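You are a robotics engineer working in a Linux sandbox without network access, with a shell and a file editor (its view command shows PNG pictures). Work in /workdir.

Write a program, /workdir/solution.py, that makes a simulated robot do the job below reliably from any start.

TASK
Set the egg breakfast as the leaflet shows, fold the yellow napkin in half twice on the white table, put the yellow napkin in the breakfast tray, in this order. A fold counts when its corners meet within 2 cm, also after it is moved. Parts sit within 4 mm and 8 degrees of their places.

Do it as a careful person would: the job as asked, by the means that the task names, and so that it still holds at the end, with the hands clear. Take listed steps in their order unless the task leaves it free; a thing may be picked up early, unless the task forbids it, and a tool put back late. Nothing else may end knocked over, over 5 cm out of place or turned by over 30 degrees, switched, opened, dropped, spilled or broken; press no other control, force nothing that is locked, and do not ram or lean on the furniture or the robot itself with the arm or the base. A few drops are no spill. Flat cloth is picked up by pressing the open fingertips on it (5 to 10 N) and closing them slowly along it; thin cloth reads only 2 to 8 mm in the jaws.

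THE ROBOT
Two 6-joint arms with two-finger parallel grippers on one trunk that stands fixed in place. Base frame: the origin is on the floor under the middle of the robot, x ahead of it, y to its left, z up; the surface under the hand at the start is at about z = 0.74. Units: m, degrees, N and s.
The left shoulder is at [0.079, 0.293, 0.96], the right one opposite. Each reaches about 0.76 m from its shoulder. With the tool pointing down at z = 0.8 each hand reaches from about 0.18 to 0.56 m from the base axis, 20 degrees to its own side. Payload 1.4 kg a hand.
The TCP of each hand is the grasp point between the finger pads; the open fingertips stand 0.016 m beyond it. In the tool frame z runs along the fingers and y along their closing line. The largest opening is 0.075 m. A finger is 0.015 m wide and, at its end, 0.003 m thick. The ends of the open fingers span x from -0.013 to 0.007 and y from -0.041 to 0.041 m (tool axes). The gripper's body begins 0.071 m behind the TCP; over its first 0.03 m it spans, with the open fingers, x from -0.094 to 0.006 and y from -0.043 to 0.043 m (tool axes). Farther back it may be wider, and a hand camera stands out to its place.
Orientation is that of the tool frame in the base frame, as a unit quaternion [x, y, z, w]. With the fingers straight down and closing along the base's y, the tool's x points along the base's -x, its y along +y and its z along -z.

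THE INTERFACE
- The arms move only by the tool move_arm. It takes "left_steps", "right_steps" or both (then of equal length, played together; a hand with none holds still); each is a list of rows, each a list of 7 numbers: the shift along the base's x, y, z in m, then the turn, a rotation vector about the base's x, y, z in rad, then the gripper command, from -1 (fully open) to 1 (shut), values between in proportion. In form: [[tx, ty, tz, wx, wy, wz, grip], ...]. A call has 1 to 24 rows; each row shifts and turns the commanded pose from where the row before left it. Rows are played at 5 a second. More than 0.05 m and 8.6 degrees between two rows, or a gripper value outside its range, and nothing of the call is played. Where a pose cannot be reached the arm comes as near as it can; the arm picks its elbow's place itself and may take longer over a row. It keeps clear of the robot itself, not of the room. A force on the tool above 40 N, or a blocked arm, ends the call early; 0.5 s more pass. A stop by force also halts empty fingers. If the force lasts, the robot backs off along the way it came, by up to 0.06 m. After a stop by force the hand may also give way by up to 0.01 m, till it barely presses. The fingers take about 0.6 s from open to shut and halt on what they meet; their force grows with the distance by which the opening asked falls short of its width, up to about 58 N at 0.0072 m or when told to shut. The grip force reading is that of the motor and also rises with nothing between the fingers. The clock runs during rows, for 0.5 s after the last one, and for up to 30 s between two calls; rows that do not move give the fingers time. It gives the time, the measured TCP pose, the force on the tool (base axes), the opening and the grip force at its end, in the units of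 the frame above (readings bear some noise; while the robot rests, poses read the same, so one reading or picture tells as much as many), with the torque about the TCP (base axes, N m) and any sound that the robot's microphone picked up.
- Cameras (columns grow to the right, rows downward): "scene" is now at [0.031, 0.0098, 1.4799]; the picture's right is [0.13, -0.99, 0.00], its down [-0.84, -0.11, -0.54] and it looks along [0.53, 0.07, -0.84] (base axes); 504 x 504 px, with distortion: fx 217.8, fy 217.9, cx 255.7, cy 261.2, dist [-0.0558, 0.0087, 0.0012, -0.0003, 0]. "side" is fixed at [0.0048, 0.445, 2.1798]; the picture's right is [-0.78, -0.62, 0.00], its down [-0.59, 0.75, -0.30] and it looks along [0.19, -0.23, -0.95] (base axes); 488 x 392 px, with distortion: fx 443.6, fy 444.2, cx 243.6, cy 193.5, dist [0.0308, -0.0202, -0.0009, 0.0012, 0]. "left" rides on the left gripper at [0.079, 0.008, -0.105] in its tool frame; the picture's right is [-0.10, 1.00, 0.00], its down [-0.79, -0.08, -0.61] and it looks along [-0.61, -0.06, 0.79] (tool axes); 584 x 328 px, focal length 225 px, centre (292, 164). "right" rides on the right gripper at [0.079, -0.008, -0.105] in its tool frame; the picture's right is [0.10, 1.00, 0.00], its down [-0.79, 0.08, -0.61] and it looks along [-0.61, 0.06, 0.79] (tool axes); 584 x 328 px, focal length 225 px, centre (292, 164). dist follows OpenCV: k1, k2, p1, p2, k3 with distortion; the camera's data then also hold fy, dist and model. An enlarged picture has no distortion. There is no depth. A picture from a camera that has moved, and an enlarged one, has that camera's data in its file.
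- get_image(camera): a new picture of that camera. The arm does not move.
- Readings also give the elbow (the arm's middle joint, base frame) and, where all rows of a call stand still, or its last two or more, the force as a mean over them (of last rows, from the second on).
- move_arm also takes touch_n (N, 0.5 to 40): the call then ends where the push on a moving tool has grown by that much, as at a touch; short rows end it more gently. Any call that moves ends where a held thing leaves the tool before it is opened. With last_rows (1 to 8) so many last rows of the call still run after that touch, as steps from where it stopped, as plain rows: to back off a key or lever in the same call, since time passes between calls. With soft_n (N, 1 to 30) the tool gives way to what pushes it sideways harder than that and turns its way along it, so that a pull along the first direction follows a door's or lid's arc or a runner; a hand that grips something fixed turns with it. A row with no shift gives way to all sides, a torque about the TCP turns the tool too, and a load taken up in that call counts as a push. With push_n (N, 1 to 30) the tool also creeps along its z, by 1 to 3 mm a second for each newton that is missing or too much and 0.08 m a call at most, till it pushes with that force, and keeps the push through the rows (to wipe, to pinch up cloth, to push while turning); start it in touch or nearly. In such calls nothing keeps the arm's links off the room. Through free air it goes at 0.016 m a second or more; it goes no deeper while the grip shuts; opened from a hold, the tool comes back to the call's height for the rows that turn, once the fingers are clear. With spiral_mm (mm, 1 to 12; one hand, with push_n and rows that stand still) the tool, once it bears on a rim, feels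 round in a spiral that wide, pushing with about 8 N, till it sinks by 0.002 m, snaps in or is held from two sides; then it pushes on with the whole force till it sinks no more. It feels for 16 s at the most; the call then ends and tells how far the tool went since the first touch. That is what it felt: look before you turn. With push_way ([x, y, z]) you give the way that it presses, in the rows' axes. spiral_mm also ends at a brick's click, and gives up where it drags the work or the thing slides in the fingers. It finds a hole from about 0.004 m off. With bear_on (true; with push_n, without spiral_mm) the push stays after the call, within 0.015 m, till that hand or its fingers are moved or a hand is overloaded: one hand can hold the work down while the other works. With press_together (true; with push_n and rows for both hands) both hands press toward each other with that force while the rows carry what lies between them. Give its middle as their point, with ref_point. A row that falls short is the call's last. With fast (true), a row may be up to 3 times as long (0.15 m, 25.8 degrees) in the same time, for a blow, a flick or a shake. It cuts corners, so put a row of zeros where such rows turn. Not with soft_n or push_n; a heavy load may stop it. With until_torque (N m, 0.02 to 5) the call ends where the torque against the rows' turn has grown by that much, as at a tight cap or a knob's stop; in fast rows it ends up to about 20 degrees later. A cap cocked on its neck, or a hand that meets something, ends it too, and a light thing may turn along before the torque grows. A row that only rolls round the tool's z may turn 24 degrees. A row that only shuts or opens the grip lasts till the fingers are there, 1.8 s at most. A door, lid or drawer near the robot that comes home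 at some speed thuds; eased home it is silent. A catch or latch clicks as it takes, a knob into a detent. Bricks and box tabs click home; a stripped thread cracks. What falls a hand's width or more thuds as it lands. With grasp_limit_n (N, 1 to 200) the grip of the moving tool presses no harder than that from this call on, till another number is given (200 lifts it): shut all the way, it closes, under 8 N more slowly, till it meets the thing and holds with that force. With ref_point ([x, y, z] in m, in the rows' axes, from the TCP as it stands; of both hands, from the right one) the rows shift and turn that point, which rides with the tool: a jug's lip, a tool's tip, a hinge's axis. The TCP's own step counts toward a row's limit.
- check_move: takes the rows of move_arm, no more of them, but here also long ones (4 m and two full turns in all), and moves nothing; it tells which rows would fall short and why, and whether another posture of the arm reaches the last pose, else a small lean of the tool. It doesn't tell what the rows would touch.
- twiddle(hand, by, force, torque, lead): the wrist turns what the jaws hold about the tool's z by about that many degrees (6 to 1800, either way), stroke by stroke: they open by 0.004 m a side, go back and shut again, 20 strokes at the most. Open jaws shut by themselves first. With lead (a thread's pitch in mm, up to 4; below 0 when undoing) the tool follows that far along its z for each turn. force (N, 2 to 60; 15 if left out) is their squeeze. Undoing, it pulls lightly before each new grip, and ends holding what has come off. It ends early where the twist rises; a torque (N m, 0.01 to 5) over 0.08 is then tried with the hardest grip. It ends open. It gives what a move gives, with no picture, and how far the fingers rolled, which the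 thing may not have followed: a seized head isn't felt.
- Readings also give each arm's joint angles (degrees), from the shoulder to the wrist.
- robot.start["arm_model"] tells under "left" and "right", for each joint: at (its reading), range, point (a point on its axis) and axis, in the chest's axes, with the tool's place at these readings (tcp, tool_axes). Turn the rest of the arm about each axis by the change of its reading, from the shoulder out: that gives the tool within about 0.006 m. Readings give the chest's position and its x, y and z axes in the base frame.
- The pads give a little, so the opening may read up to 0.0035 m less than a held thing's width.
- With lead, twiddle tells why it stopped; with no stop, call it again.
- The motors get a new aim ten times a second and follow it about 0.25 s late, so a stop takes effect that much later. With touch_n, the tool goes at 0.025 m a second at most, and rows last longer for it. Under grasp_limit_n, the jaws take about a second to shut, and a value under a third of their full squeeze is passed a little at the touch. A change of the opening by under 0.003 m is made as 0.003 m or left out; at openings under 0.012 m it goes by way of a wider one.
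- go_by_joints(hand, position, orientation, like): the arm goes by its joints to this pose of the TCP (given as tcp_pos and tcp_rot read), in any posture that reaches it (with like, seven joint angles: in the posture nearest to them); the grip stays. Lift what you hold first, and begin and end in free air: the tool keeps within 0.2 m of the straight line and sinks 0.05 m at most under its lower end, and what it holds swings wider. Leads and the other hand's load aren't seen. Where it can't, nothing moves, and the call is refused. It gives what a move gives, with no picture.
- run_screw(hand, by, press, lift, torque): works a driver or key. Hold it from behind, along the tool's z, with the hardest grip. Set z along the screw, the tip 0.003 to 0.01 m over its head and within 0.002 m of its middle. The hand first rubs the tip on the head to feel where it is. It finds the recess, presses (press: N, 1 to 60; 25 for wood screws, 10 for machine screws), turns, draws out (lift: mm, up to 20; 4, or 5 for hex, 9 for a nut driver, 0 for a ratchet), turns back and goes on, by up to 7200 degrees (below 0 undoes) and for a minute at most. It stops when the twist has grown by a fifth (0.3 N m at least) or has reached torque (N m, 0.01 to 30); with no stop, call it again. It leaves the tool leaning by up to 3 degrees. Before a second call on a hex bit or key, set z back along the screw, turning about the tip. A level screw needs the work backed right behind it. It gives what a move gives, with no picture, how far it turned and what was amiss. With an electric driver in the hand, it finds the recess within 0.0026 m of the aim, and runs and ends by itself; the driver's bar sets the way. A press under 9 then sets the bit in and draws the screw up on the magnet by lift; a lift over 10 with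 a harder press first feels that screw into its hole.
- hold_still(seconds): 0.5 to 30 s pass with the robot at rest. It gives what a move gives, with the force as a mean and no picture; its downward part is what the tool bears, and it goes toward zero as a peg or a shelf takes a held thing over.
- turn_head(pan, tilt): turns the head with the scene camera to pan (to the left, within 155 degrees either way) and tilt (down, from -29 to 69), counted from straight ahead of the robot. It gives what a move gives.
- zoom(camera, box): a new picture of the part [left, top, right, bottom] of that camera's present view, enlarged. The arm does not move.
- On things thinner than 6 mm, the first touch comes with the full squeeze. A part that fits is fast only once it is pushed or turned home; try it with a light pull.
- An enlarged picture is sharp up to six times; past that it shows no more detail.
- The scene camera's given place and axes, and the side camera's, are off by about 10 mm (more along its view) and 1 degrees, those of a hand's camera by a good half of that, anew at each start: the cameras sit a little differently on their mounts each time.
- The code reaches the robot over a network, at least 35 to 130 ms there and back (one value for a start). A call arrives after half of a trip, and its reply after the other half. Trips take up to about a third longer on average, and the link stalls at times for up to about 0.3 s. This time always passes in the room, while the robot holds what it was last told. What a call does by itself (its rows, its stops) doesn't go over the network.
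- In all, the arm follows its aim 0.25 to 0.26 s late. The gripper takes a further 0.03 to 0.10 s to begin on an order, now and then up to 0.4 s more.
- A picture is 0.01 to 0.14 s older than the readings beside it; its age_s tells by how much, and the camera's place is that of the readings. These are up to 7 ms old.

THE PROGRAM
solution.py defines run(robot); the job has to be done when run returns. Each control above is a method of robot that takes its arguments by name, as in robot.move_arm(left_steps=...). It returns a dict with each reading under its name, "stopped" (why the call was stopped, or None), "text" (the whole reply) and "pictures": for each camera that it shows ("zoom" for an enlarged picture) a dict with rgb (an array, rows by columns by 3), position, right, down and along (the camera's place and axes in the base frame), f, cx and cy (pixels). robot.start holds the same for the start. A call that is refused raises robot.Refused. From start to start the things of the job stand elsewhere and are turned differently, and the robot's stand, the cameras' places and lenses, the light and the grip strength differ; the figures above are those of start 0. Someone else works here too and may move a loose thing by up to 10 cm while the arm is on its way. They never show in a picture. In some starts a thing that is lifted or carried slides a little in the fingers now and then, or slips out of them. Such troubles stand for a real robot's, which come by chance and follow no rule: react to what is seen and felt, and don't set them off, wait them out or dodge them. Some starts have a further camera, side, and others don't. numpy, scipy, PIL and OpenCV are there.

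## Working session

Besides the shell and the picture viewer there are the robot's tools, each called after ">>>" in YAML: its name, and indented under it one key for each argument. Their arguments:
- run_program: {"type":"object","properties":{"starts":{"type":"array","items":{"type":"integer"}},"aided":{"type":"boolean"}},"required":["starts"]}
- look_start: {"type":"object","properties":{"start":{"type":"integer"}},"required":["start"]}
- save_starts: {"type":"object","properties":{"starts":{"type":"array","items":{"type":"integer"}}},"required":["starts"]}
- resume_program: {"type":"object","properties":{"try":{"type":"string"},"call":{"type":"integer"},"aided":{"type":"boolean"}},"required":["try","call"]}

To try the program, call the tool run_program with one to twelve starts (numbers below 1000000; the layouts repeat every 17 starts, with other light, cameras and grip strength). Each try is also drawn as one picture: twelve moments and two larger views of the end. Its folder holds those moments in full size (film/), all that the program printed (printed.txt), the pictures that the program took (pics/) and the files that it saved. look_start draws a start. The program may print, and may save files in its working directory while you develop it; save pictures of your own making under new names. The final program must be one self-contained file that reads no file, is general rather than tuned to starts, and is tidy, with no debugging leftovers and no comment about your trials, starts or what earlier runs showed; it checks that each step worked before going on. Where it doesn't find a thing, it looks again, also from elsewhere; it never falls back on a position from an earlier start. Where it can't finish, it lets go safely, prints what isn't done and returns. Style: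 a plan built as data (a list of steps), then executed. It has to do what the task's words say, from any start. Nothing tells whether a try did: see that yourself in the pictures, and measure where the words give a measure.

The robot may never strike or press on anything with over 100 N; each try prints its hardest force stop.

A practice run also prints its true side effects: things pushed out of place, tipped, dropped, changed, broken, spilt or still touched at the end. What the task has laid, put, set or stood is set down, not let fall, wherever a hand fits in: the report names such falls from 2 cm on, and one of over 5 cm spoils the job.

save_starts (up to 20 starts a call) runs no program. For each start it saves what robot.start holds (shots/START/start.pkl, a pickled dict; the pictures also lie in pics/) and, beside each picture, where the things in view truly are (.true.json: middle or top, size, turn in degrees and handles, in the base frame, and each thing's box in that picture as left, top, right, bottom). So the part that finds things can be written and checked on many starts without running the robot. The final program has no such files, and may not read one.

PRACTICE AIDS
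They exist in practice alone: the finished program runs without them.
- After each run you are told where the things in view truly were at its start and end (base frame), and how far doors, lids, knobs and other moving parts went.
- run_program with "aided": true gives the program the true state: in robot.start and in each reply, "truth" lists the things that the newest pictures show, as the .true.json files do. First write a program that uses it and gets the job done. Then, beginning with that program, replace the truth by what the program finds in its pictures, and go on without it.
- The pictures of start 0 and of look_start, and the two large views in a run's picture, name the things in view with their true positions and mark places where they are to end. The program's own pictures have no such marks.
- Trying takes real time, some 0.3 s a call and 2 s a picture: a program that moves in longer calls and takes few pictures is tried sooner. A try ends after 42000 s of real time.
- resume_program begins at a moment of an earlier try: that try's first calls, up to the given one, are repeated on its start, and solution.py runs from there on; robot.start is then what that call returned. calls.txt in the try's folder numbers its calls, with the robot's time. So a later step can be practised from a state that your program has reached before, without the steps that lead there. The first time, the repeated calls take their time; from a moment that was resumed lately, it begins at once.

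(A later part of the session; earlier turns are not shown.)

```bash
cd /workdir; cat src/p2_vision.py src/p3_shapes.py
```

```text
# ---------------------------------------------------------------- pictures and outline fitting

class Picture:
    """An undistorted picture.  Its channels are log brightness, log red/blue and log red/green."""

    def __init__(self, data):
        self.rgb = data['rgb']
        self.size = np.array(self.rgb.shape[1::-1])
        self.pose = self.placed(data)
        self.f, self.centre = data['f'], np.array([data['cx'], data['cy']]) - 0.5
        log = np.log(cv2.GaussianBlur(self.rgb.astype(np.float32), (0, 0), 0.7) + 12)
        self.channels = np.dstack([log.mean(2), log[..., 0] - log[..., 2], log[..., 0] - log[..., 1]])
        self.blocked = np.zeros(self.rgb.shape[:2], np.uint8)

    @staticmethod
    def placed(data):
        """The camera's pose as the robot gives it."""
        axes = np.array([data['right'], data['down'], data['along']]).T
        return pose(data['position'], Rotation.from_matrix(axes).as_matrix())

    @property
    def eye(self):
        return self.pose[:3, 3]

    def depth(self, points):
        return (points - self.eye) @ self.pose[:3, 2]

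    def project(self, points):
        C = (points - self.eye) @ self.pose[:3, :3]
        return C[..., :2] / np.maximum(C[..., 2:], 1e-3) * self.f + self.centre

    def onto(self, pixels, z):
        """Where the pixels' rays meet the level plane at height z."""
        flat = (np.asarray(pixels, float) - self.centre) / self.f
        rays = flat @ self.pose[:3, :2].T + self.pose[:3, 2]
        return self.eye + rays * ((z - self.eye[2]) / rays[..., 2:])

    def shows(self, pixels, border=3):
        inside = ((pixels > border) & (pixels < self.size - 1 - border)).all(-1)
        at = np.clip(pixels, 0, self.size - 1).astype(int)
        return inside & (self.blocked[at[..., 1], at[..., 0]] == 0)

    def block(self, points, grow=2):
        """Rules out the part of the picture that a convex body covers."""
        points = points[self.depth(points) > 0.01]
        if len(points) > 2:
            hull = cv2.convexHull(np.clip(self.project(points), -3e4, 3e4).astype(np.int32))
            cv2.fillConvexPoly(self.blocked, hull, 1)
            cv2.polylines(self.blocked, [hull], True, 1, 2 * int(grow) + 1)


def sample(image, pixels):
    pixels = pixels.astype(np.float32)
    return cv2.remap(image, pixels[..., 0], pixels[..., 1], cv2.INTER_LINEAR, borderMode=cv2.BORDER_REPLICATE)


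# Edges run so that the body is on their left as the camera sees it.  An edge detector gets the steps
# of the channels across an edge, from the body outwards, and tells how much each looks like its edge.

def any_edge(step):
    return (step[..., 0] / 0.035) ** 2 + (step[..., 1] / 0.03) ** 2


def lit_edge(step):
    return (np.minimum(step[..., 0], -0.3 * step[..., 0]) / 0.03) ** 2


def dark_edge(step):
    return (np.maximum(step[..., 0], 0) / 0.08) ** 2


def gated(step, colour_change):
    """Edges count as far as the colour changes across them in the expected way."""
    return np.clip(5 * uniform_filter1d(colour_change, 5, axis=-1), 0, 1) ** 2 * any_edge(step)


def wood_edge(step):
    return gated(step, (0.17 * step[..., 1] - step[..., 2]) / 0.11)


def blue_edge(step):
    return gated(step, step[..., 1] / 0.3)


def warm_edge(step):
    return gated(step, -step[..., 1] / 0.3)


class Edges:
    """Model edges laid over one picture, with the edge strength found along each one's normal."""

    def __init__(self, picture, T, edges, detector, reach):
        points = apply(T, edges[:, :3])
        pixels = picture.project(points)
        seen = picture.shows(pixels) & (picture.depth(points) > 0.02)
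        self.picture, self.points, self.pixels = picture, points[seen], pixels[seen]
        self.count = int(seen.sum())
        if self.count:
            step = 10 * (picture.project(self.points + 0.1 * edges[seen, 3:] @ T[:3, :3].T) - self.pixels)
            along, self.share = unit(step), np.minimum(np.linalg.norm(step, axis=1) / 5, 1)
            self.normal = np.c_[-along[:, 1], along[:, 0]]
            stops = np.arange(-reach - 0.5, reach + 1)
            across = self.pixels[:, None] + stops[:, None] * self.normal[:, None]
            values = sum(sample(picture.channels, across + k * along[:, None]) for k in (-1.5, 0, 1.5)) / 3
            self.offsets = stops[1:] - 0.5
            self.strength = detector(np.diff(values, axis=1)) * picture.shows(across[:, 1:], 1)

    def pull(self, x, pivot, width):
        """Normal equations that draw the edges, moved by x, to the picture's edges nearby."""
        picture, points = self.picture, apply(nudge(x, pivot), self.points)
        pixels = picture.project(points)
        offset = ((pixels - self.pixels) * self.normal).sum(1)
        weights = self.strength * np.exp(-0.5 * ((self.offsets - offset[:, None]) / width) ** 2)
        total = weights.sum(1)
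        miss = weights @ self.offsets / (total + 1e-12) - offset
        trust = self.share * total / (total + 1) / (1 + (2 * miss / width) ** 2)
        inward = -((pixels - picture.centre) * self.normal).sum(1)
        gradient = np.c_[picture.f * self.normal, inward] @ picture.pose[:3, :3].T / picture.depth(points)[:, None]
        J = np.c_[gradient, np.cross(points - pivot - x[:3], gradient)]
        return J.T @ (J * trust[:, None]), J.T @ (trust * miss), trust.sum()


class Fit:
    """A shape's pose, refined from T by its edges in some pictures.

    The covariance is that of a motion about the pivot.  The search starts `within` so many metres of
    the model's edges.  support is the share of the visible model edges that the pictures bear out.
    """

    def __init__(self, shape, pictures, T, covariance, within, pivot=None):
        self.pivot = T[:3, 3] if pivot is None else pivot
        prior, x = np.linalg.inv(covariance), np.zeros(6)
        self.information, self.support, self.count = np.zeros((6, 6)), 0.0, 0
        scales = [p.f / max(float(p.depth(T[:3, 3])), 0.1) for p in pictures]
        width = within / 2
        while True:
            widths = [max(width * scale, 1.2) for scale in scales]
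            now = nudge(x, self.pivot) @ T
            sets = [(Edges(p, now, edges, detector, int(2.5 * w + 2)), w) for p, w in zip(pictures, widths)
                    for edges, detector in shape.edges(apply(inv(now), p.eye), p.f)]
            sets = [(edges, w) for edges, w in sets if edges.count]
            if not sets:
                break
            start, pivot_now = x.copy(), self.pivot + x[:3]
            for _ in range(5):
                pulls = [(edges.pull(x - start, pivot_now, w), 1 / w ** 2) for edges, w in sets]
                self.information = sum(p[0] * weight for p, weight in pulls)
                drive = sum(p[1] * weight for p, weight in pulls)
                x = x + np.linalg.solve(self.information + prior, drive - prior @ x)
            self.count = sum(edges.share.sum() for edges, _ in sets)
            self.support = sum(p[2] for p, _ in pulls) / self.count
            if max(widths) <= 1.2:
                break
            width /= 2
        self.x, self.pose = x, nudge(x, self.pivot) @ T
        self.covariance = np.linalg.inv(self.information + prior)
        self.strain = float(x @ prior @ x)


# ---------------------------------------------------------------- the shapes of the things

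def facing(edges, eye, up=Z):
    """Turns edges of a face round if the camera sees that face from behind."""
    return edges if (eye - edges[0, :3]) @ up > 0 else backwards(edges)


def rectangle(x0, x1, y0, y1, z, step):
    corners = np.array([[x0, y0, z], [x1, y0, z], [x1, y1, z], [x0, y1, z]])
    return [segment(a, b, max(2, int(norm(b - a) / step))) for a, b in zip(corners, np.roll(corners, -1, 0))]


class Tray:
    """The breakfast tray: y runs towards its row of rings, and z from its underside."""
    HALF, HEIGHT, FLOOR, WALL = np.array([120, 172]) * MM, 22 * MM, 6 * MM, 8 * MM
    RING_Y, RING_TOP, RING_WALL, ROUND = 133.8 * MM, 12 * MM, 4 * MM, 2 * MM
    RINGS = [(-84 * MM, 19.7 * MM), (-27 * MM, 16.7 * MM), (27 * MM, 16.7 * MM), (84 * MM, 19.7 * MM)]
    REST_X, REST_Y, REST_SEAT, REST_TOP = 22 * MM, 80 * MM, 14 * MM, 19 * MM
    DIVIDER, DIVIDER_TOP = (50 * MM, 56 * MM), 14 * MM
    BED = np.array([0, -57, 6]) * MM

    def distances(self, points):
        """How far points lie from the tray's walls, and over its floor."""
        out = (np.abs(points[:, :2]) - self.HALF).max(1)
        wall = np.hypot(np.maximum(np.abs(out + self.WALL / 2) - self.WALL / 2, 0), np.maximum(points[:, 2] - self.HEIGHT, 0))
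        return wall, np.where(out < 0, points[:, 2] - np.where(points[:, 1] > self.DIVIDER[0], self.DIVIDER_TOP, self.FLOOR), 1)

    def edges(self, eye, f):
        (w, l), outline = self.HALF, []
        for side in rectangle(-w, w, -l, l, 0, 6 * MM):
            out = unit(np.cross(side[0, 3:], Z))
            beyond = (eye - side[0, :3]) @ out
            if beyond < 0:
                grazed = unit((eye[2] - self.HEIGHT) * out - beyond * Z)
                side[:, :3] += self.HEIGHT * Z + self.ROUND * (grazed - out - Z)
            outline.append(side[1:-1])
        tops = []
        for x, radius in self.RINGS:
            centre = np.array([x, self.RING_Y, self.RING_TOP])
            tops += [circle(centre, radius + self.RING_WALL, 40), backwards(circle(centre, radius, 36))]
        tops = np.vstack(tops)
        rays = eye - tops[:, :3]
        at_rim = tops[:, :3] + rays * (self.HEIGHT - self.RING_TOP) / rays[:, 2:]
        in_sight = (np.abs(at_rim[:, :2]) < self.HALF - self.WALL - MM).all(1)
        resolved = f * self.RING_WALL * rays[:, 2] / (rays ** 2).sum(1) > 2.2
        return [(np.vstack(outline), wood_edge), (tops[in_sight & resolved], lit_edge)]


class Turned:
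    """A body of revolution about z, given by the radii and heights (mm) of its profile from the foot up."""

    def __init__(self, profile, detector, lines=(), smooth=False):
        self.r, self.h = np.array(profile, float).T * MM
        self.radius, self.height, self.detector, self.lines = self.r.max(), self.h[-1], detector, lines
        lengths = np.r_[0, np.cumsum(np.hypot(np.diff(self.r), np.diff(self.h)))]
        s = np.linspace(0, lengths[-1], 1 + int(lengths[-1] / (1.5 * MM)))
        r, h = np.interp(s, lengths, self.r), np.interp(s, lengths, self.h)
        self.side = np.c_[r[1:] + r[:-1], h[1:] + h[:-1]] / 2, unit(np.c_[np.diff(h), -np.diff(r)])
        self.rims = [] if smooth else [circle(h * Z, r, 60) for r, h in zip(self.r, self.h) if r > 0.45 * self.radius]
        self.surface = np.vstack([circle(h * Z, r, 16)[:, :3] for r, h in zip(r[::3], h[::3])] +
                                 [circle(self.height * Z, self.r[-1], 16)[:, :3]])

    def distance(self, points):
        """Roughly how far the points lie outside the body."""
        z = points[..., 2]
        out = np.hypot(points[..., 0], points[..., 1]) - np.interp(z, self.h, self.r)
        over = np.maximum(-z, z - self.height)
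        return np.where((out > 0) & (over > 0), np.hypot(out, over), np.maximum(out, over))

    def clear(self, edges, eye, steps):
        rays = unit(edges[:, :3] - eye)
        return self.distance(edges[:, None, :3] + steps[:, None] * rays[:, None]).min(1) > -0.12 * MM

    def outline(self, eye):
        (r, h), (nr, nh) = self.side[0].T, self.side[1].T
        cosine = (r - nh * (eye[2] - h) / np.maximum(nr, 1e-3)) / max(np.hypot(eye[0], eye[1]), 1e-6)
        r, h, nr, nh, cosine = (v[np.abs(cosine) < 1] for v in (r, h, nr, nh, cosine))
        found = []
        for sign in (-1, 1):
            angle = heading(eye) + sign * np.arccos(cosine)
            out = np.c_[np.cos(angle), np.sin(angle), 0 * angle]
            points = out * r[:, None] + h[:, None] * Z
            found.append(np.c_[points, 1.5 * MM * unit(np.cross(eye - points, out * nr[:, None] + nh[:, None] * Z))])
        found += [facing(rim, eye) for rim in self.rims]
        found = np.vstack(found)
        steps = np.array([0.7, 1.5, 3, 6, 10, 15, 21, 28, 36]) * MM
        return found[self.clear(found, eye, np.r_[-steps, steps])]

    def edges(self, eye, f):
        sets = [(self.outline(eye), self.detector)]
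        for r, h in self.lines:
            line = circle(h * MM * Z, r * MM, 48)
            sets.append((line[self.clear(line, eye, -np.array([1, 3, 8, 20]) * MM)], any_edge))
        return sets


class Egg(Turned):
    def __init__(self, detector, waist=24.5, power=2.0):
        a = np.linspace(-np.pi / 2, np.pi / 2, 61)
        h = 28.5 * (1 + np.sin(a))
        r = np.cos(a) * (1 - 0.15 * np.sin(a))
        super().__init__(np.c_[21 * r / r.max(), h], detector, smooth=True)

    def outline(self, eye):
        """Points spread evenly round the outline, found as the hull of the surface seen from the eye."""
        view = unit(eye - self.height / 2 * Z)
        across = unit(np.cross(view, Z + 1e-3 * X))
        angles = np.arange(64) * np.pi / 32
        ways = np.cos(angles)[:, None] * across + np.sin(angles)[:, None] * np.cross(view, across)
        normals = unit(ways + view * self.radius / norm(eye - self.height / 2 * Z))
        level = np.hypot(normals[:, 0], normals[:, 1])
        k = (level[:, None] * self.r + normals[:, 2:] * self.h).argmax(1)
        points = np.c_[unit(normals[:, :2]) * self.r[k, None], self.h[k]]
        return np.c_[points, 2.3 * MM * unit(np.cross(eye - points, normals))]


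TRAY = Tray()
CUP = Turned([(19, 0), (19, 5), (7.5, 10), (7.5, 15), (22.7, 31), (23.5, 40.5), (22.3, 42)], blue_edge, [(19.7, 42)])
SHAKER = [(15.5, 0), (16, 0.7), (16, 49), (12, 55), (6, 56)]
SALT, PEPPER = Turned(SHAKER, any_edge, [(16, 44)]), Turned(SHAKER, any_edge, [(16, 44)])
BROWN_EGG, WHITE_EGG = Egg(any_edge), Egg(any_edge)


class Fingers:
    """The outline of the fingers as the hand's own camera sees it, in the tool frame."""
    BACK = np.array([[6, 2.66, 15.5], [5.4, 7.58, -9.8], [5.6, 22.03, -45]]) * MM
    HULL = np.array([[7, 0, 16], [7, 3, 16], [-5, 0, 16], [-13, 0, 8], [-42, 0, -20], [7, 7.6, -10]]) * MM
    ROOT = np.array([[7, 0, -10], [7, 7.6, -10], [-32, 0, -10], [7, 23, -45], [7, 25, -70], [7, -40, -70],
                     [-94, 0, -60], [-94, 23, -70], [-42, 0, -20]]) * MM

    def __init__(self, gap):
        self.gap = gap

    def both(self, points):
        return [(points + self.gap / 2 * Y) * [1, side, 1] for side in (-1, 1)]

    def edges(self, eye, f):
        found = []
        for side, (tip, knee, root) in zip((-1, 1), self.both(self.BACK)):
            end = np.array([6 * MM, side * (self.gap / 2 + 1.5 * MM), 16 * MM])
            edges = np.vstack([segment(root, knee, 18)[3:-1], segment(knee, tip, 10)[1:-1],
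                               segment(end + side * 0.5 * MM * Y, end - side * 0.5 * MM * Y, 3)])
            found.append(edges if side > 0 else backwards(edges))
        return [(np.vstack(found), dark_edge)]
```

```bash
cd /workdir; cat src/p5_belief.py src/p7_cell.py src/dev.py src/off.py
```

```text
# ---------------------------------------------------------------- calibration

class Belief:
    """A Kalman filter over the tray's pose and the errors of the cameras' mounts and of the arms."""
    SCENE, TRAY = slice(0, 6), slice(6, 9)
    JOINTS, MOUNT = {'left': slice(9, 24), 'right': slice(30, 45)}, {'left': slice(24, 30), 'right': slice(45, 51)}

    def __init__(self, body):
        self.body = body
        joints, sag = np.radians([0.8, 1, 1, 2, 2, 2]), np.radians([0.4, 0.6, 0.3])
        base, mount = np.r_[[4 * MM] * 3, [0.3 * DEG] * 3], np.r_[3 * MM, 3 * MM, 6 * MM, [0.35 * DEG] * 3]
        scene = np.r_[7 * MM, 7 * MM, 15 * MM, [0.8 * DEG] * 3]
        self.P = np.diag(np.r_[scene, np.zeros(3), np.tile(np.r_[joints, sag, base, mount], 2)] ** 2)
        self.x = np.zeros(len(self.P))

    @property
    def tray(self):
        return self.tray_at(self.x)

    def tray_at(self, x):
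        east, north, turn = x[self.TRAY]
        return pose([east, north, TABLE], rot(turn * Z))

    def put_tray(self, T, shift=8 * MM, turn=3 * DEG):
        """Forgets where the tray was, and takes T as the new guess."""
        self.x[self.TRAY] = T[0, 3], T[1, 3], heading(T[:, 0])
        self.P[self.TRAY], self.P[:, self.TRAY] = 0, 0
        self.P[self.TRAY, self.TRAY] = np.diag([shift, shift, turn]) ** 2

    def mount(self, arm, x):
        return arm.mount @ nudge(x[self.MOUNT[arm.side]], np.zeros(3))

    def camera(self, arm, x):
        """The true pose of an arm's camera or, with no arm, of the scene camera."""
        if arm is None:
            return Picture.placed(self.body.lenses['scene']) @ nudge(x[self.SCENE], np.zeros(3))
        return arm.true(arm.q, x[self.JOINTS[arm.side]]) @ self.mount(arm, x)

    def look(self, arm=None, around=None):
        """A picture with its true pose: the whole view, or one enlarged to hold the points `around`."""
        name = arm.side if arm else 'scene'
        lens, camera = self.body.lenses[name], self.camera(arm, self.x)
        picture = self.body.picture(name, None if around is None else frame(lens, apply(inv(camera), around)))
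        if arm:
            arm.q = arm.inverse(picture.pose @ inv(arm.mount))
        picture.pose = self.camera(arm, self.x)
        if arm:
            fingers = Fingers(arm.gap)
            for part in fingers.both(fingers.HULL) + fingers.both(fingers.ROOT):
                picture.block(apply(arm.pose, part), 4 * picture.f / lens['f'])
        return picture

    def observe(self, pictures, shape, relative, slack, within, pivot=None, least=0.3):
        """Fits a shape whose pose in the camera's frame is relative(x), and learns from a good fit."""
        camera = pictures[0].pose
        T = camera @ relative(self.x)
        pivot = T[:3, 3] if pivot is None else pivot
        steps = 1e-5 * np.eye(len(self.x))
        H = np.array([motion(camera @ relative(self.x + step) @ inv(T), pivot) for step in steps]).T / 1e-5
        S = H @ self.P @ H.T + slack
        fit = Fit(shape, pictures, T, S, within, pivot)
        if fit.support < least or fit.count < 20 or fit.strain > 60:
            return None
        gain = self.P @ H.T @ np.linalg.inv(S)
        self.x += gain @ fit.x
        self.P -= gain @ (S - fit.covariance) @ gain.T
        for arm in self.body.arms:
            arm.errors = self.x[self.JOINTS[arm.side]].copy()
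        return fit

    def see_tray(self, arm, pictures, within):
        """Learns from pictures of the tray, and corrects their poses by it."""
        slack = spread(1.2 * MM, 0.25 * DEG) if arm else spread(0.6 * MM, 0.15 * DEG)
        fit = self.observe(pictures, TRAY, lambda x: inv(self.camera(arm, x)) @ self.tray_at(x), slack, within)
        if fit:
            for picture in pictures:
                picture.pose = self.tray @ inv(fit.pose) @ picture.pose
        return fit

    def see_fingers(self, arm, picture):
        """Learns from the fingers' outline how the hand's camera is mounted."""
        blocked, picture.blocked = picture.blocked, np.zeros_like(picture.blocked)
        fit = self.observe([picture], Fingers(arm.gap), lambda x: inv(self.mount(arm, x)),
                           spread(0.3 * MM, 0.1 * DEG), 8 * MM)
        picture.pose, picture.blocked = self.camera(arm, self.x), blocked
        return fit


def frame(lens, points):
    """The box of a camera's picture, in its own proportions, that holds points of the camera's frame."""
    size = np.array(lens['rgb'].shape[1::-1], float)
    pixels = points[:, :2] / np.maximum(points[:, 2:], 0.02) * lens['f'] + [lens['cx'], lens['cy']]
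    low, high = np.clip(pixels.min(0), 0, size), np.clip(pixels.max(0), 0, size)
    half = size * max(((high - low) / size).max(), 1 / 6) / 2
    middle = np.clip((low + high) / 2, half, size - half)
    return np.r_[middle - half, middle + half]

# ---------------------------------------------------------------- the work cell

SAFE = TABLE + 0.14


class Thing:
    """A shape at a pose."""

    def __init__(self, shape, T):
        self.shape, self.pose = shape, T

    def distance(self, points):
        return self.shape.distance(apply(inv(self.pose), points))


class Cell:
    """The robot together with what it knows of itself and of the tray."""

    def __init__(self, robot):
        self.body = Body(robot)
        self.belief = Belief(self.body)
        self.things = []
        self.near, self.left = 0.0, 1.0

    def clearance(self, arm, T, opening, without=(), touching=False):
        """How far an arm with its tool at T stays from the table, the tray and the things.

        With `touching`, the fingers may touch the table and the tray's floor.
        """
        centres, radii = arm.spheres(T, opening)
        wall, floor = TRAY.distances(apply(inv(self.belief.tray), centres))
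        floor = np.minimum(floor, outside(centres, [self.near, -2, 0], [2, self.left, TABLE]))
        if touching:
            floor[-2 * len(arm.FINGER):] = 1
        gaps = [wall, floor] + [thing.distance(centres) for thing in self.things if thing not in without]
        return float((np.min(gaps, axis=0) - radii).min())

    def apart(self, poses, opening=OPEN):
        """How far the arms stay from each other; one with no pose given stays where it is."""
        (a, ra), (b, rb) = (arm.spheres(poses[arm] if arm in poses else arm.target, opening) for arm in self.body.arms)
        return float((np.linalg.norm(a[:, None] - b, axis=2) - ra[:, None] - rb).min())

    def travel(self, targets, openings=None, load=0.0, speed=0.18):
        """Swings tools to their targets, as high as it takes to pass all else with a load that long."""
        paths = {}
        for arm, T in targets.items():
            if arm.margin(T) < 0:
                raise Trouble(f'the {arm.side} arm cannot reach there')

            def room(P):
                return min(self.clearance(arm, shifted(P, -load * Z), OPEN), arm.guard(P), self.apart({arm: P}))

            wanted = min(30 * MM, room(arm.target) - MM, room(T) - MM)
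            options = [arm.sweep(T, speed, rise * DEG) for rise in (0, 6, 13, 22, 35)]
            paths[arm] = max(options, key=lambda path: min(wanted, *map(room, path)))
        return self.body.move(paths, openings and {arm: [opening] for arm, opening in openings.items()}, rest=1)

    def park(self, *arms):
        """Swings arms to the sides, out of the scene camera's view of the table."""
        self.travel({arm: arm.forward(np.radians([72 * arm.sign, 14, 82, 80, 0, 0])) for arm in arms}, speed=0.22)

    def tray_view(self, arm, turn, tilt, lean, distance):
        """A reachable pose, clear of the table, from which the hand's camera has the tray in view."""
        centre = self.belief.tray[:3, 3]
        outward = unit((centre - arm.base) * [1, 1, 0])
        R = pointing(heading(outward) + turn * DEG, tilt * DEG, lean * DEG)
        position = centre - R @ (arm.mount[:3, 3] + distance * unit([-0.35, 0, 1]))
        position[2] = max(position[2], SAFE)
        for back in np.arange(0, 0.4, 0.02):
            T = pose(position - back * outward, R)
            if arm.margin(T) > 4 * DEG:
                return T
        return None

    def calibrate(self, arm, views):
        body, belief, good = self.body, self.belief, 0
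        for view in views:
            T = self.tray_view(arm, *view)
            if T is None:
                continue
            self.travel({arm: T})
            picture = belief.look(arm)
            belief.see_fingers(arm, picture)
            fit = belief.see_tray(arm, [picture], 40 * MM if good == 0 else 15 * MM)
            good += fit is not None
        return good

# ---- development only
import pickle, time, traceback, base64, zlib
np.set_printoptions(precision=2,suppress=True,linewidth=220,legacy='1.25')
def strip(r):
    return {a:(b if a!='pictures' else {c:{x:y for x,y in d.items() if x!='rgb'} for c,d in b.items()}) for a,b in r.items() if a!='text'}
class Recorder:
    def __init__(s,robot):
        s.robot=robot; s.start=robot.start; s.Refused=robot.Refused; s.log=[('start',{},strip(robot.start))]; s.truth={}; s.lines=[]; s.t=0; s.t0=time.time(); s.note(robot.start)
    def note(s,r):
        s.t=r.get('t',s.t)
        if 'truth' in r:
            s.seen=r['truth']
            for n in {t['name'] for t in r['truth']}: s.truth[n]=[t for t in r['truth'] if t['name']==n]
    def __getattr__(s,name):
        def call(**k):
            r=getattr(s.robot,name)(**k); s.log.append((name,k,dict(strip(r),text=r.get('text','')[:3000]))); s.note(r)
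            odd=[l for l in r.get('text','').split('\n') if l.strip() and not l.startswith(('t:','left_','right_','chest','head','truth','picture','zoom','scene')) and 'joints allow' not in l]
            if odd and name not in ('zoom','get_image'): s.say('!!',name,' | '.join(odd)[:300])
            return r
        return call
    def say(s,*a): s.lines.append(f'[{len(s.log)-1} t={s.t:.0f} r={time.time()-s.t0:.0f}] '+' '.join(map(str,a)))
def recorded(fn):
    def run(robot):
        rec=Recorder(robot)
        try: fn(rec)
        except Exception: print(traceback.format_exc()[-1500:])
        finally: pickle.dump(rec.log,open('log.pkl','wb')); open('log.txt','w').write('\n'.join(rec.lines)+'\n')
    return run
def mm(v): return np.round(np.asarray(v)*1000,1)
def true_pose(t): return pose([t['centre'][0],t['centre'][1],TABLE],rot(t['yaw']*DEG*Z))
SIG={0: [0.46, -0.02], 1: [0.444, -0.028], 2: [0.522, -0.155], 3: [0.502, -0.083], 4: [0.393, -0.063], 5: [0.479, -0.115], 6: [0.467, -0.162], 7: [0.455, -0.119], 8: [0.491, -0.028], 9: [0.526, -0.123], 10: [0.525, -0.217], 11: [0.406, -0.057], 12: [0.461, -0.113], 13: [0.41, -0.108], 14: [0.477, -0.071], 15: [0.404, -0.137], 16: [0.495, -0.242]}
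def layout(robot):
    c=np.array(robot.truth['breakfast tray'][0]['centre'][:2]); return min(SIG,key=lambda i:norm(c-SIG[i]))
# offline helpers
import glob, json, pickle, sys, time
exec(''.join(open(f).read() for f in sorted(glob.glob('/workdir/src/p[0-9]*.py'))))
np.set_printoptions(precision=2,suppress=True,linewidth=220,legacy='1.25')
def loadd(f):
    d=json.load(open(f.replace('.png','.json'))); d['rgb']=cv2.imread(f)[...,::-1].copy(); return d
def load(f): return Picture(loadd(f))
def draw(p,P,col=(255,0,255),k=1,im=None):
    im=cv2.resize(p.rgb,None,fx=k,fy=k,interpolation=cv2.INTER_CUBIC) if im is None else im
    P=P[p.depth(P)>0.01]
    for u in (p.project(P)+.5)*k-.5:
        if 0<=u[0]<im.shape[1]-2 and 0<=u[1]<im.shape[0]-2: x,y=int(u[0]+.5),int(u[1]+.5); im[y:y+2,x:x+2]=col
    return im
def overlay(p,shape,T,col=(255,0,255),k=1,im=None):
    return draw(p,apply(T,np.vstack([e for e,_ in shape.edges(apply(inv(T),p.eye),p.f)])[:,:3]),col,k,im)
def grid(ims,cols,f='tmp/m.png',scale=1):
    h=max(i.shape[0] for i in ims); w=max(i.shape[1] for i in ims); rows=-(-len(ims)//cols)
    M=np.zeros((rows*h,cols*w,3),np.uint8)
    for k,i in enumerate(ims): M[k//cols*h:k//cols*h+i.shape[0],k%cols*w:k%cols*w+i.shape[1]]=i
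    cv2.imwrite(f,cv2.resize(M,None,fx=scale,fy=scale,interpolation=cv2.INTER_AREA)[...,::-1])
class Replay:
    """Plays back a run's replies."""
    class Refused(Exception): pass
    class End(BaseException): pass
    def __init__(s,d,strict=False):
        s.d=d; s.log=pickle.load(open(d+'/log.pkl','rb')); s.k=0; s.strict=strict
        files=sorted(glob.glob(d+'/pics/*.png')); nums=sorted({int(f.split('/')[-1].split('_')[0]) for f in files})
        ks=[k for k,l in enumerate(s.log) if l[2].get('pictures')]
        s.num=dict(zip(ks,nums)) if len(ks)==len(nums) else dict(zip(ks[::-1],nums[::-1])); s.start=s.reply(0)
    def reply(s,k):
        r=dict(s.log[k][2]); r['pictures']={c:dict(v,rgb=cv2.imread(f'{s.d}/pics/{s.num[k]:03d}_{c}.png')[...,::-1].copy()) for c,v in r.get('pictures',{}).items()}
        return r
    def __getattr__(s,name):
        def call(**k):
            s.k+=1
            if s.k>=len(s.log) or s.log[s.k][0]!=name: raise Replay.End(f'replay ends at {s.k}: {name}')
            return s.reply(s.k)
        return call
def mkpic(o):
    c=o['cam']; p=Picture(dict(rgb=o['rgb'],position=c[:3,3],right=c[:3,0],down=c[:3,1],along=c[:3,2],f=o['f'],cx=o['c'][0]+.5,cy=o['c'][1]+.5)); p.blocked=o['blocked']; return p
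def dots(p,shape,T,k,col=(0,255,255),im=None):
    im=cv2.resize(p.rgb,None,fx=k,fy=k,interpolation=cv2.INTER_CUBIC) if im is None else im
    P=apply(T,np.vstack([e for e,_ in shape.edges(apply(inv(T),p.eye),p.f)])[:,:3]); u=p.project(P); u=u[p.shows(u)&(p.depth(P)>.01)]
    for x,y in ((u+.5)*k-.5+.5).astype(int): im[y,x]=col
    return im
def measure(p,T,edges,det,width=1.5):
    """measured offsets along normals, for shape fitting"""
    P=apply(T,edges[:,:3]); u=p.project(P); seen=p.shows(u)&(p.depth(P)>.02)
    E=Edges(p,T,edges,det,int(2.5*width+2))
    if not E.count: return None
    off=np.zeros(E.count)
    for _ in range(4):
        w=E.strength*np.exp(-.5*((E.offsets-off[:,None])/width)**2); tot=w.sum(1); off=w@E.offsets/(tot+1e-12)
    return seen,E.pixels+off[:,None]*E.normal,E.normal,E.share*tot/(tot+1)/(1+(off/width)**2)
def shapefit(views,model,th,sd,widths=(3,2,1.5,1.2,1.2),psd=(.02,.05)):
    """views: list of [pictures, T]; model(th,eye,ref)->list of (edges,detector) with a fixed count for given ref"""
    th=np.array(th,float); th0=th.copy(); sd=np.array(sd,float); n=len(th)
    for width in widths:
        N=np.diag(1/sd**2); g=(th0-th)/sd**2; keep=[]; ss=sw=0
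        for v in views:
            pics,T=v[:2]; Js=[];rs=[];ws=[]; piv=T[:3,3]
            for p in pics:
                eye=apply(inv(T),p.eye); base=model(th,eye,th); pert=[model(th+1e-2*e,eye,th) for e in np.eye(n)]
                for k,(ed,det) in enumerate(base):
                    if len(ed)==0: continue
                    m=measure(p,T,ed,det,width)
                    if m is None: continue
                    seen,u,nn,w=m; f=lambda P:((p.project(P[seen])-u)*nn).sum(1); P=apply(T,ed[:,:3]); r=f(P)
                    J=[(f(apply(nudge(1e-5*e,piv),P))-r)/1e-5 for e in np.eye(6)]+[(f(apply(T,q[k][0][:,:3]))-r)/1e-2 for q in pert]
                    Js.append(np.array(J).T); rs.append(r); ws.append(w)
            if not Js: continue
            J=np.vstack(Js); r=np.concatenate(rs); w=np.concatenate(ws)/.5**2; ss+=(w*r*r).sum(); sw+=w.sum()
            A=J.T@(J*w[:,None]); b=-J.T@(w*r); A[:6,:6]+=np.linalg.inv(v[2] if len(v)>2 else spread(*psd))
            Ai=np.linalg.inv(A[:6,:6]); N+=A[6:,6:]-A[6:,:6]@Ai@A[:6,6:]; g+=b[6:]-A[6:,:6]@Ai@b[:6]; keep.append((v,Ai,A[:6,6:],b[:6]))
        d=np.linalg.solve(N,g); th+=d
        for v,Ai,B,b in keep: v[1]=nudge(Ai@(b-B@d),v[1][:3,3])@v[1]
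    print('rms px',round(np.sqrt(ss/sw),3),'\n th',th,'\n sd',np.sqrt(np.diag(np.linalg.inv(N))))
    return th
```

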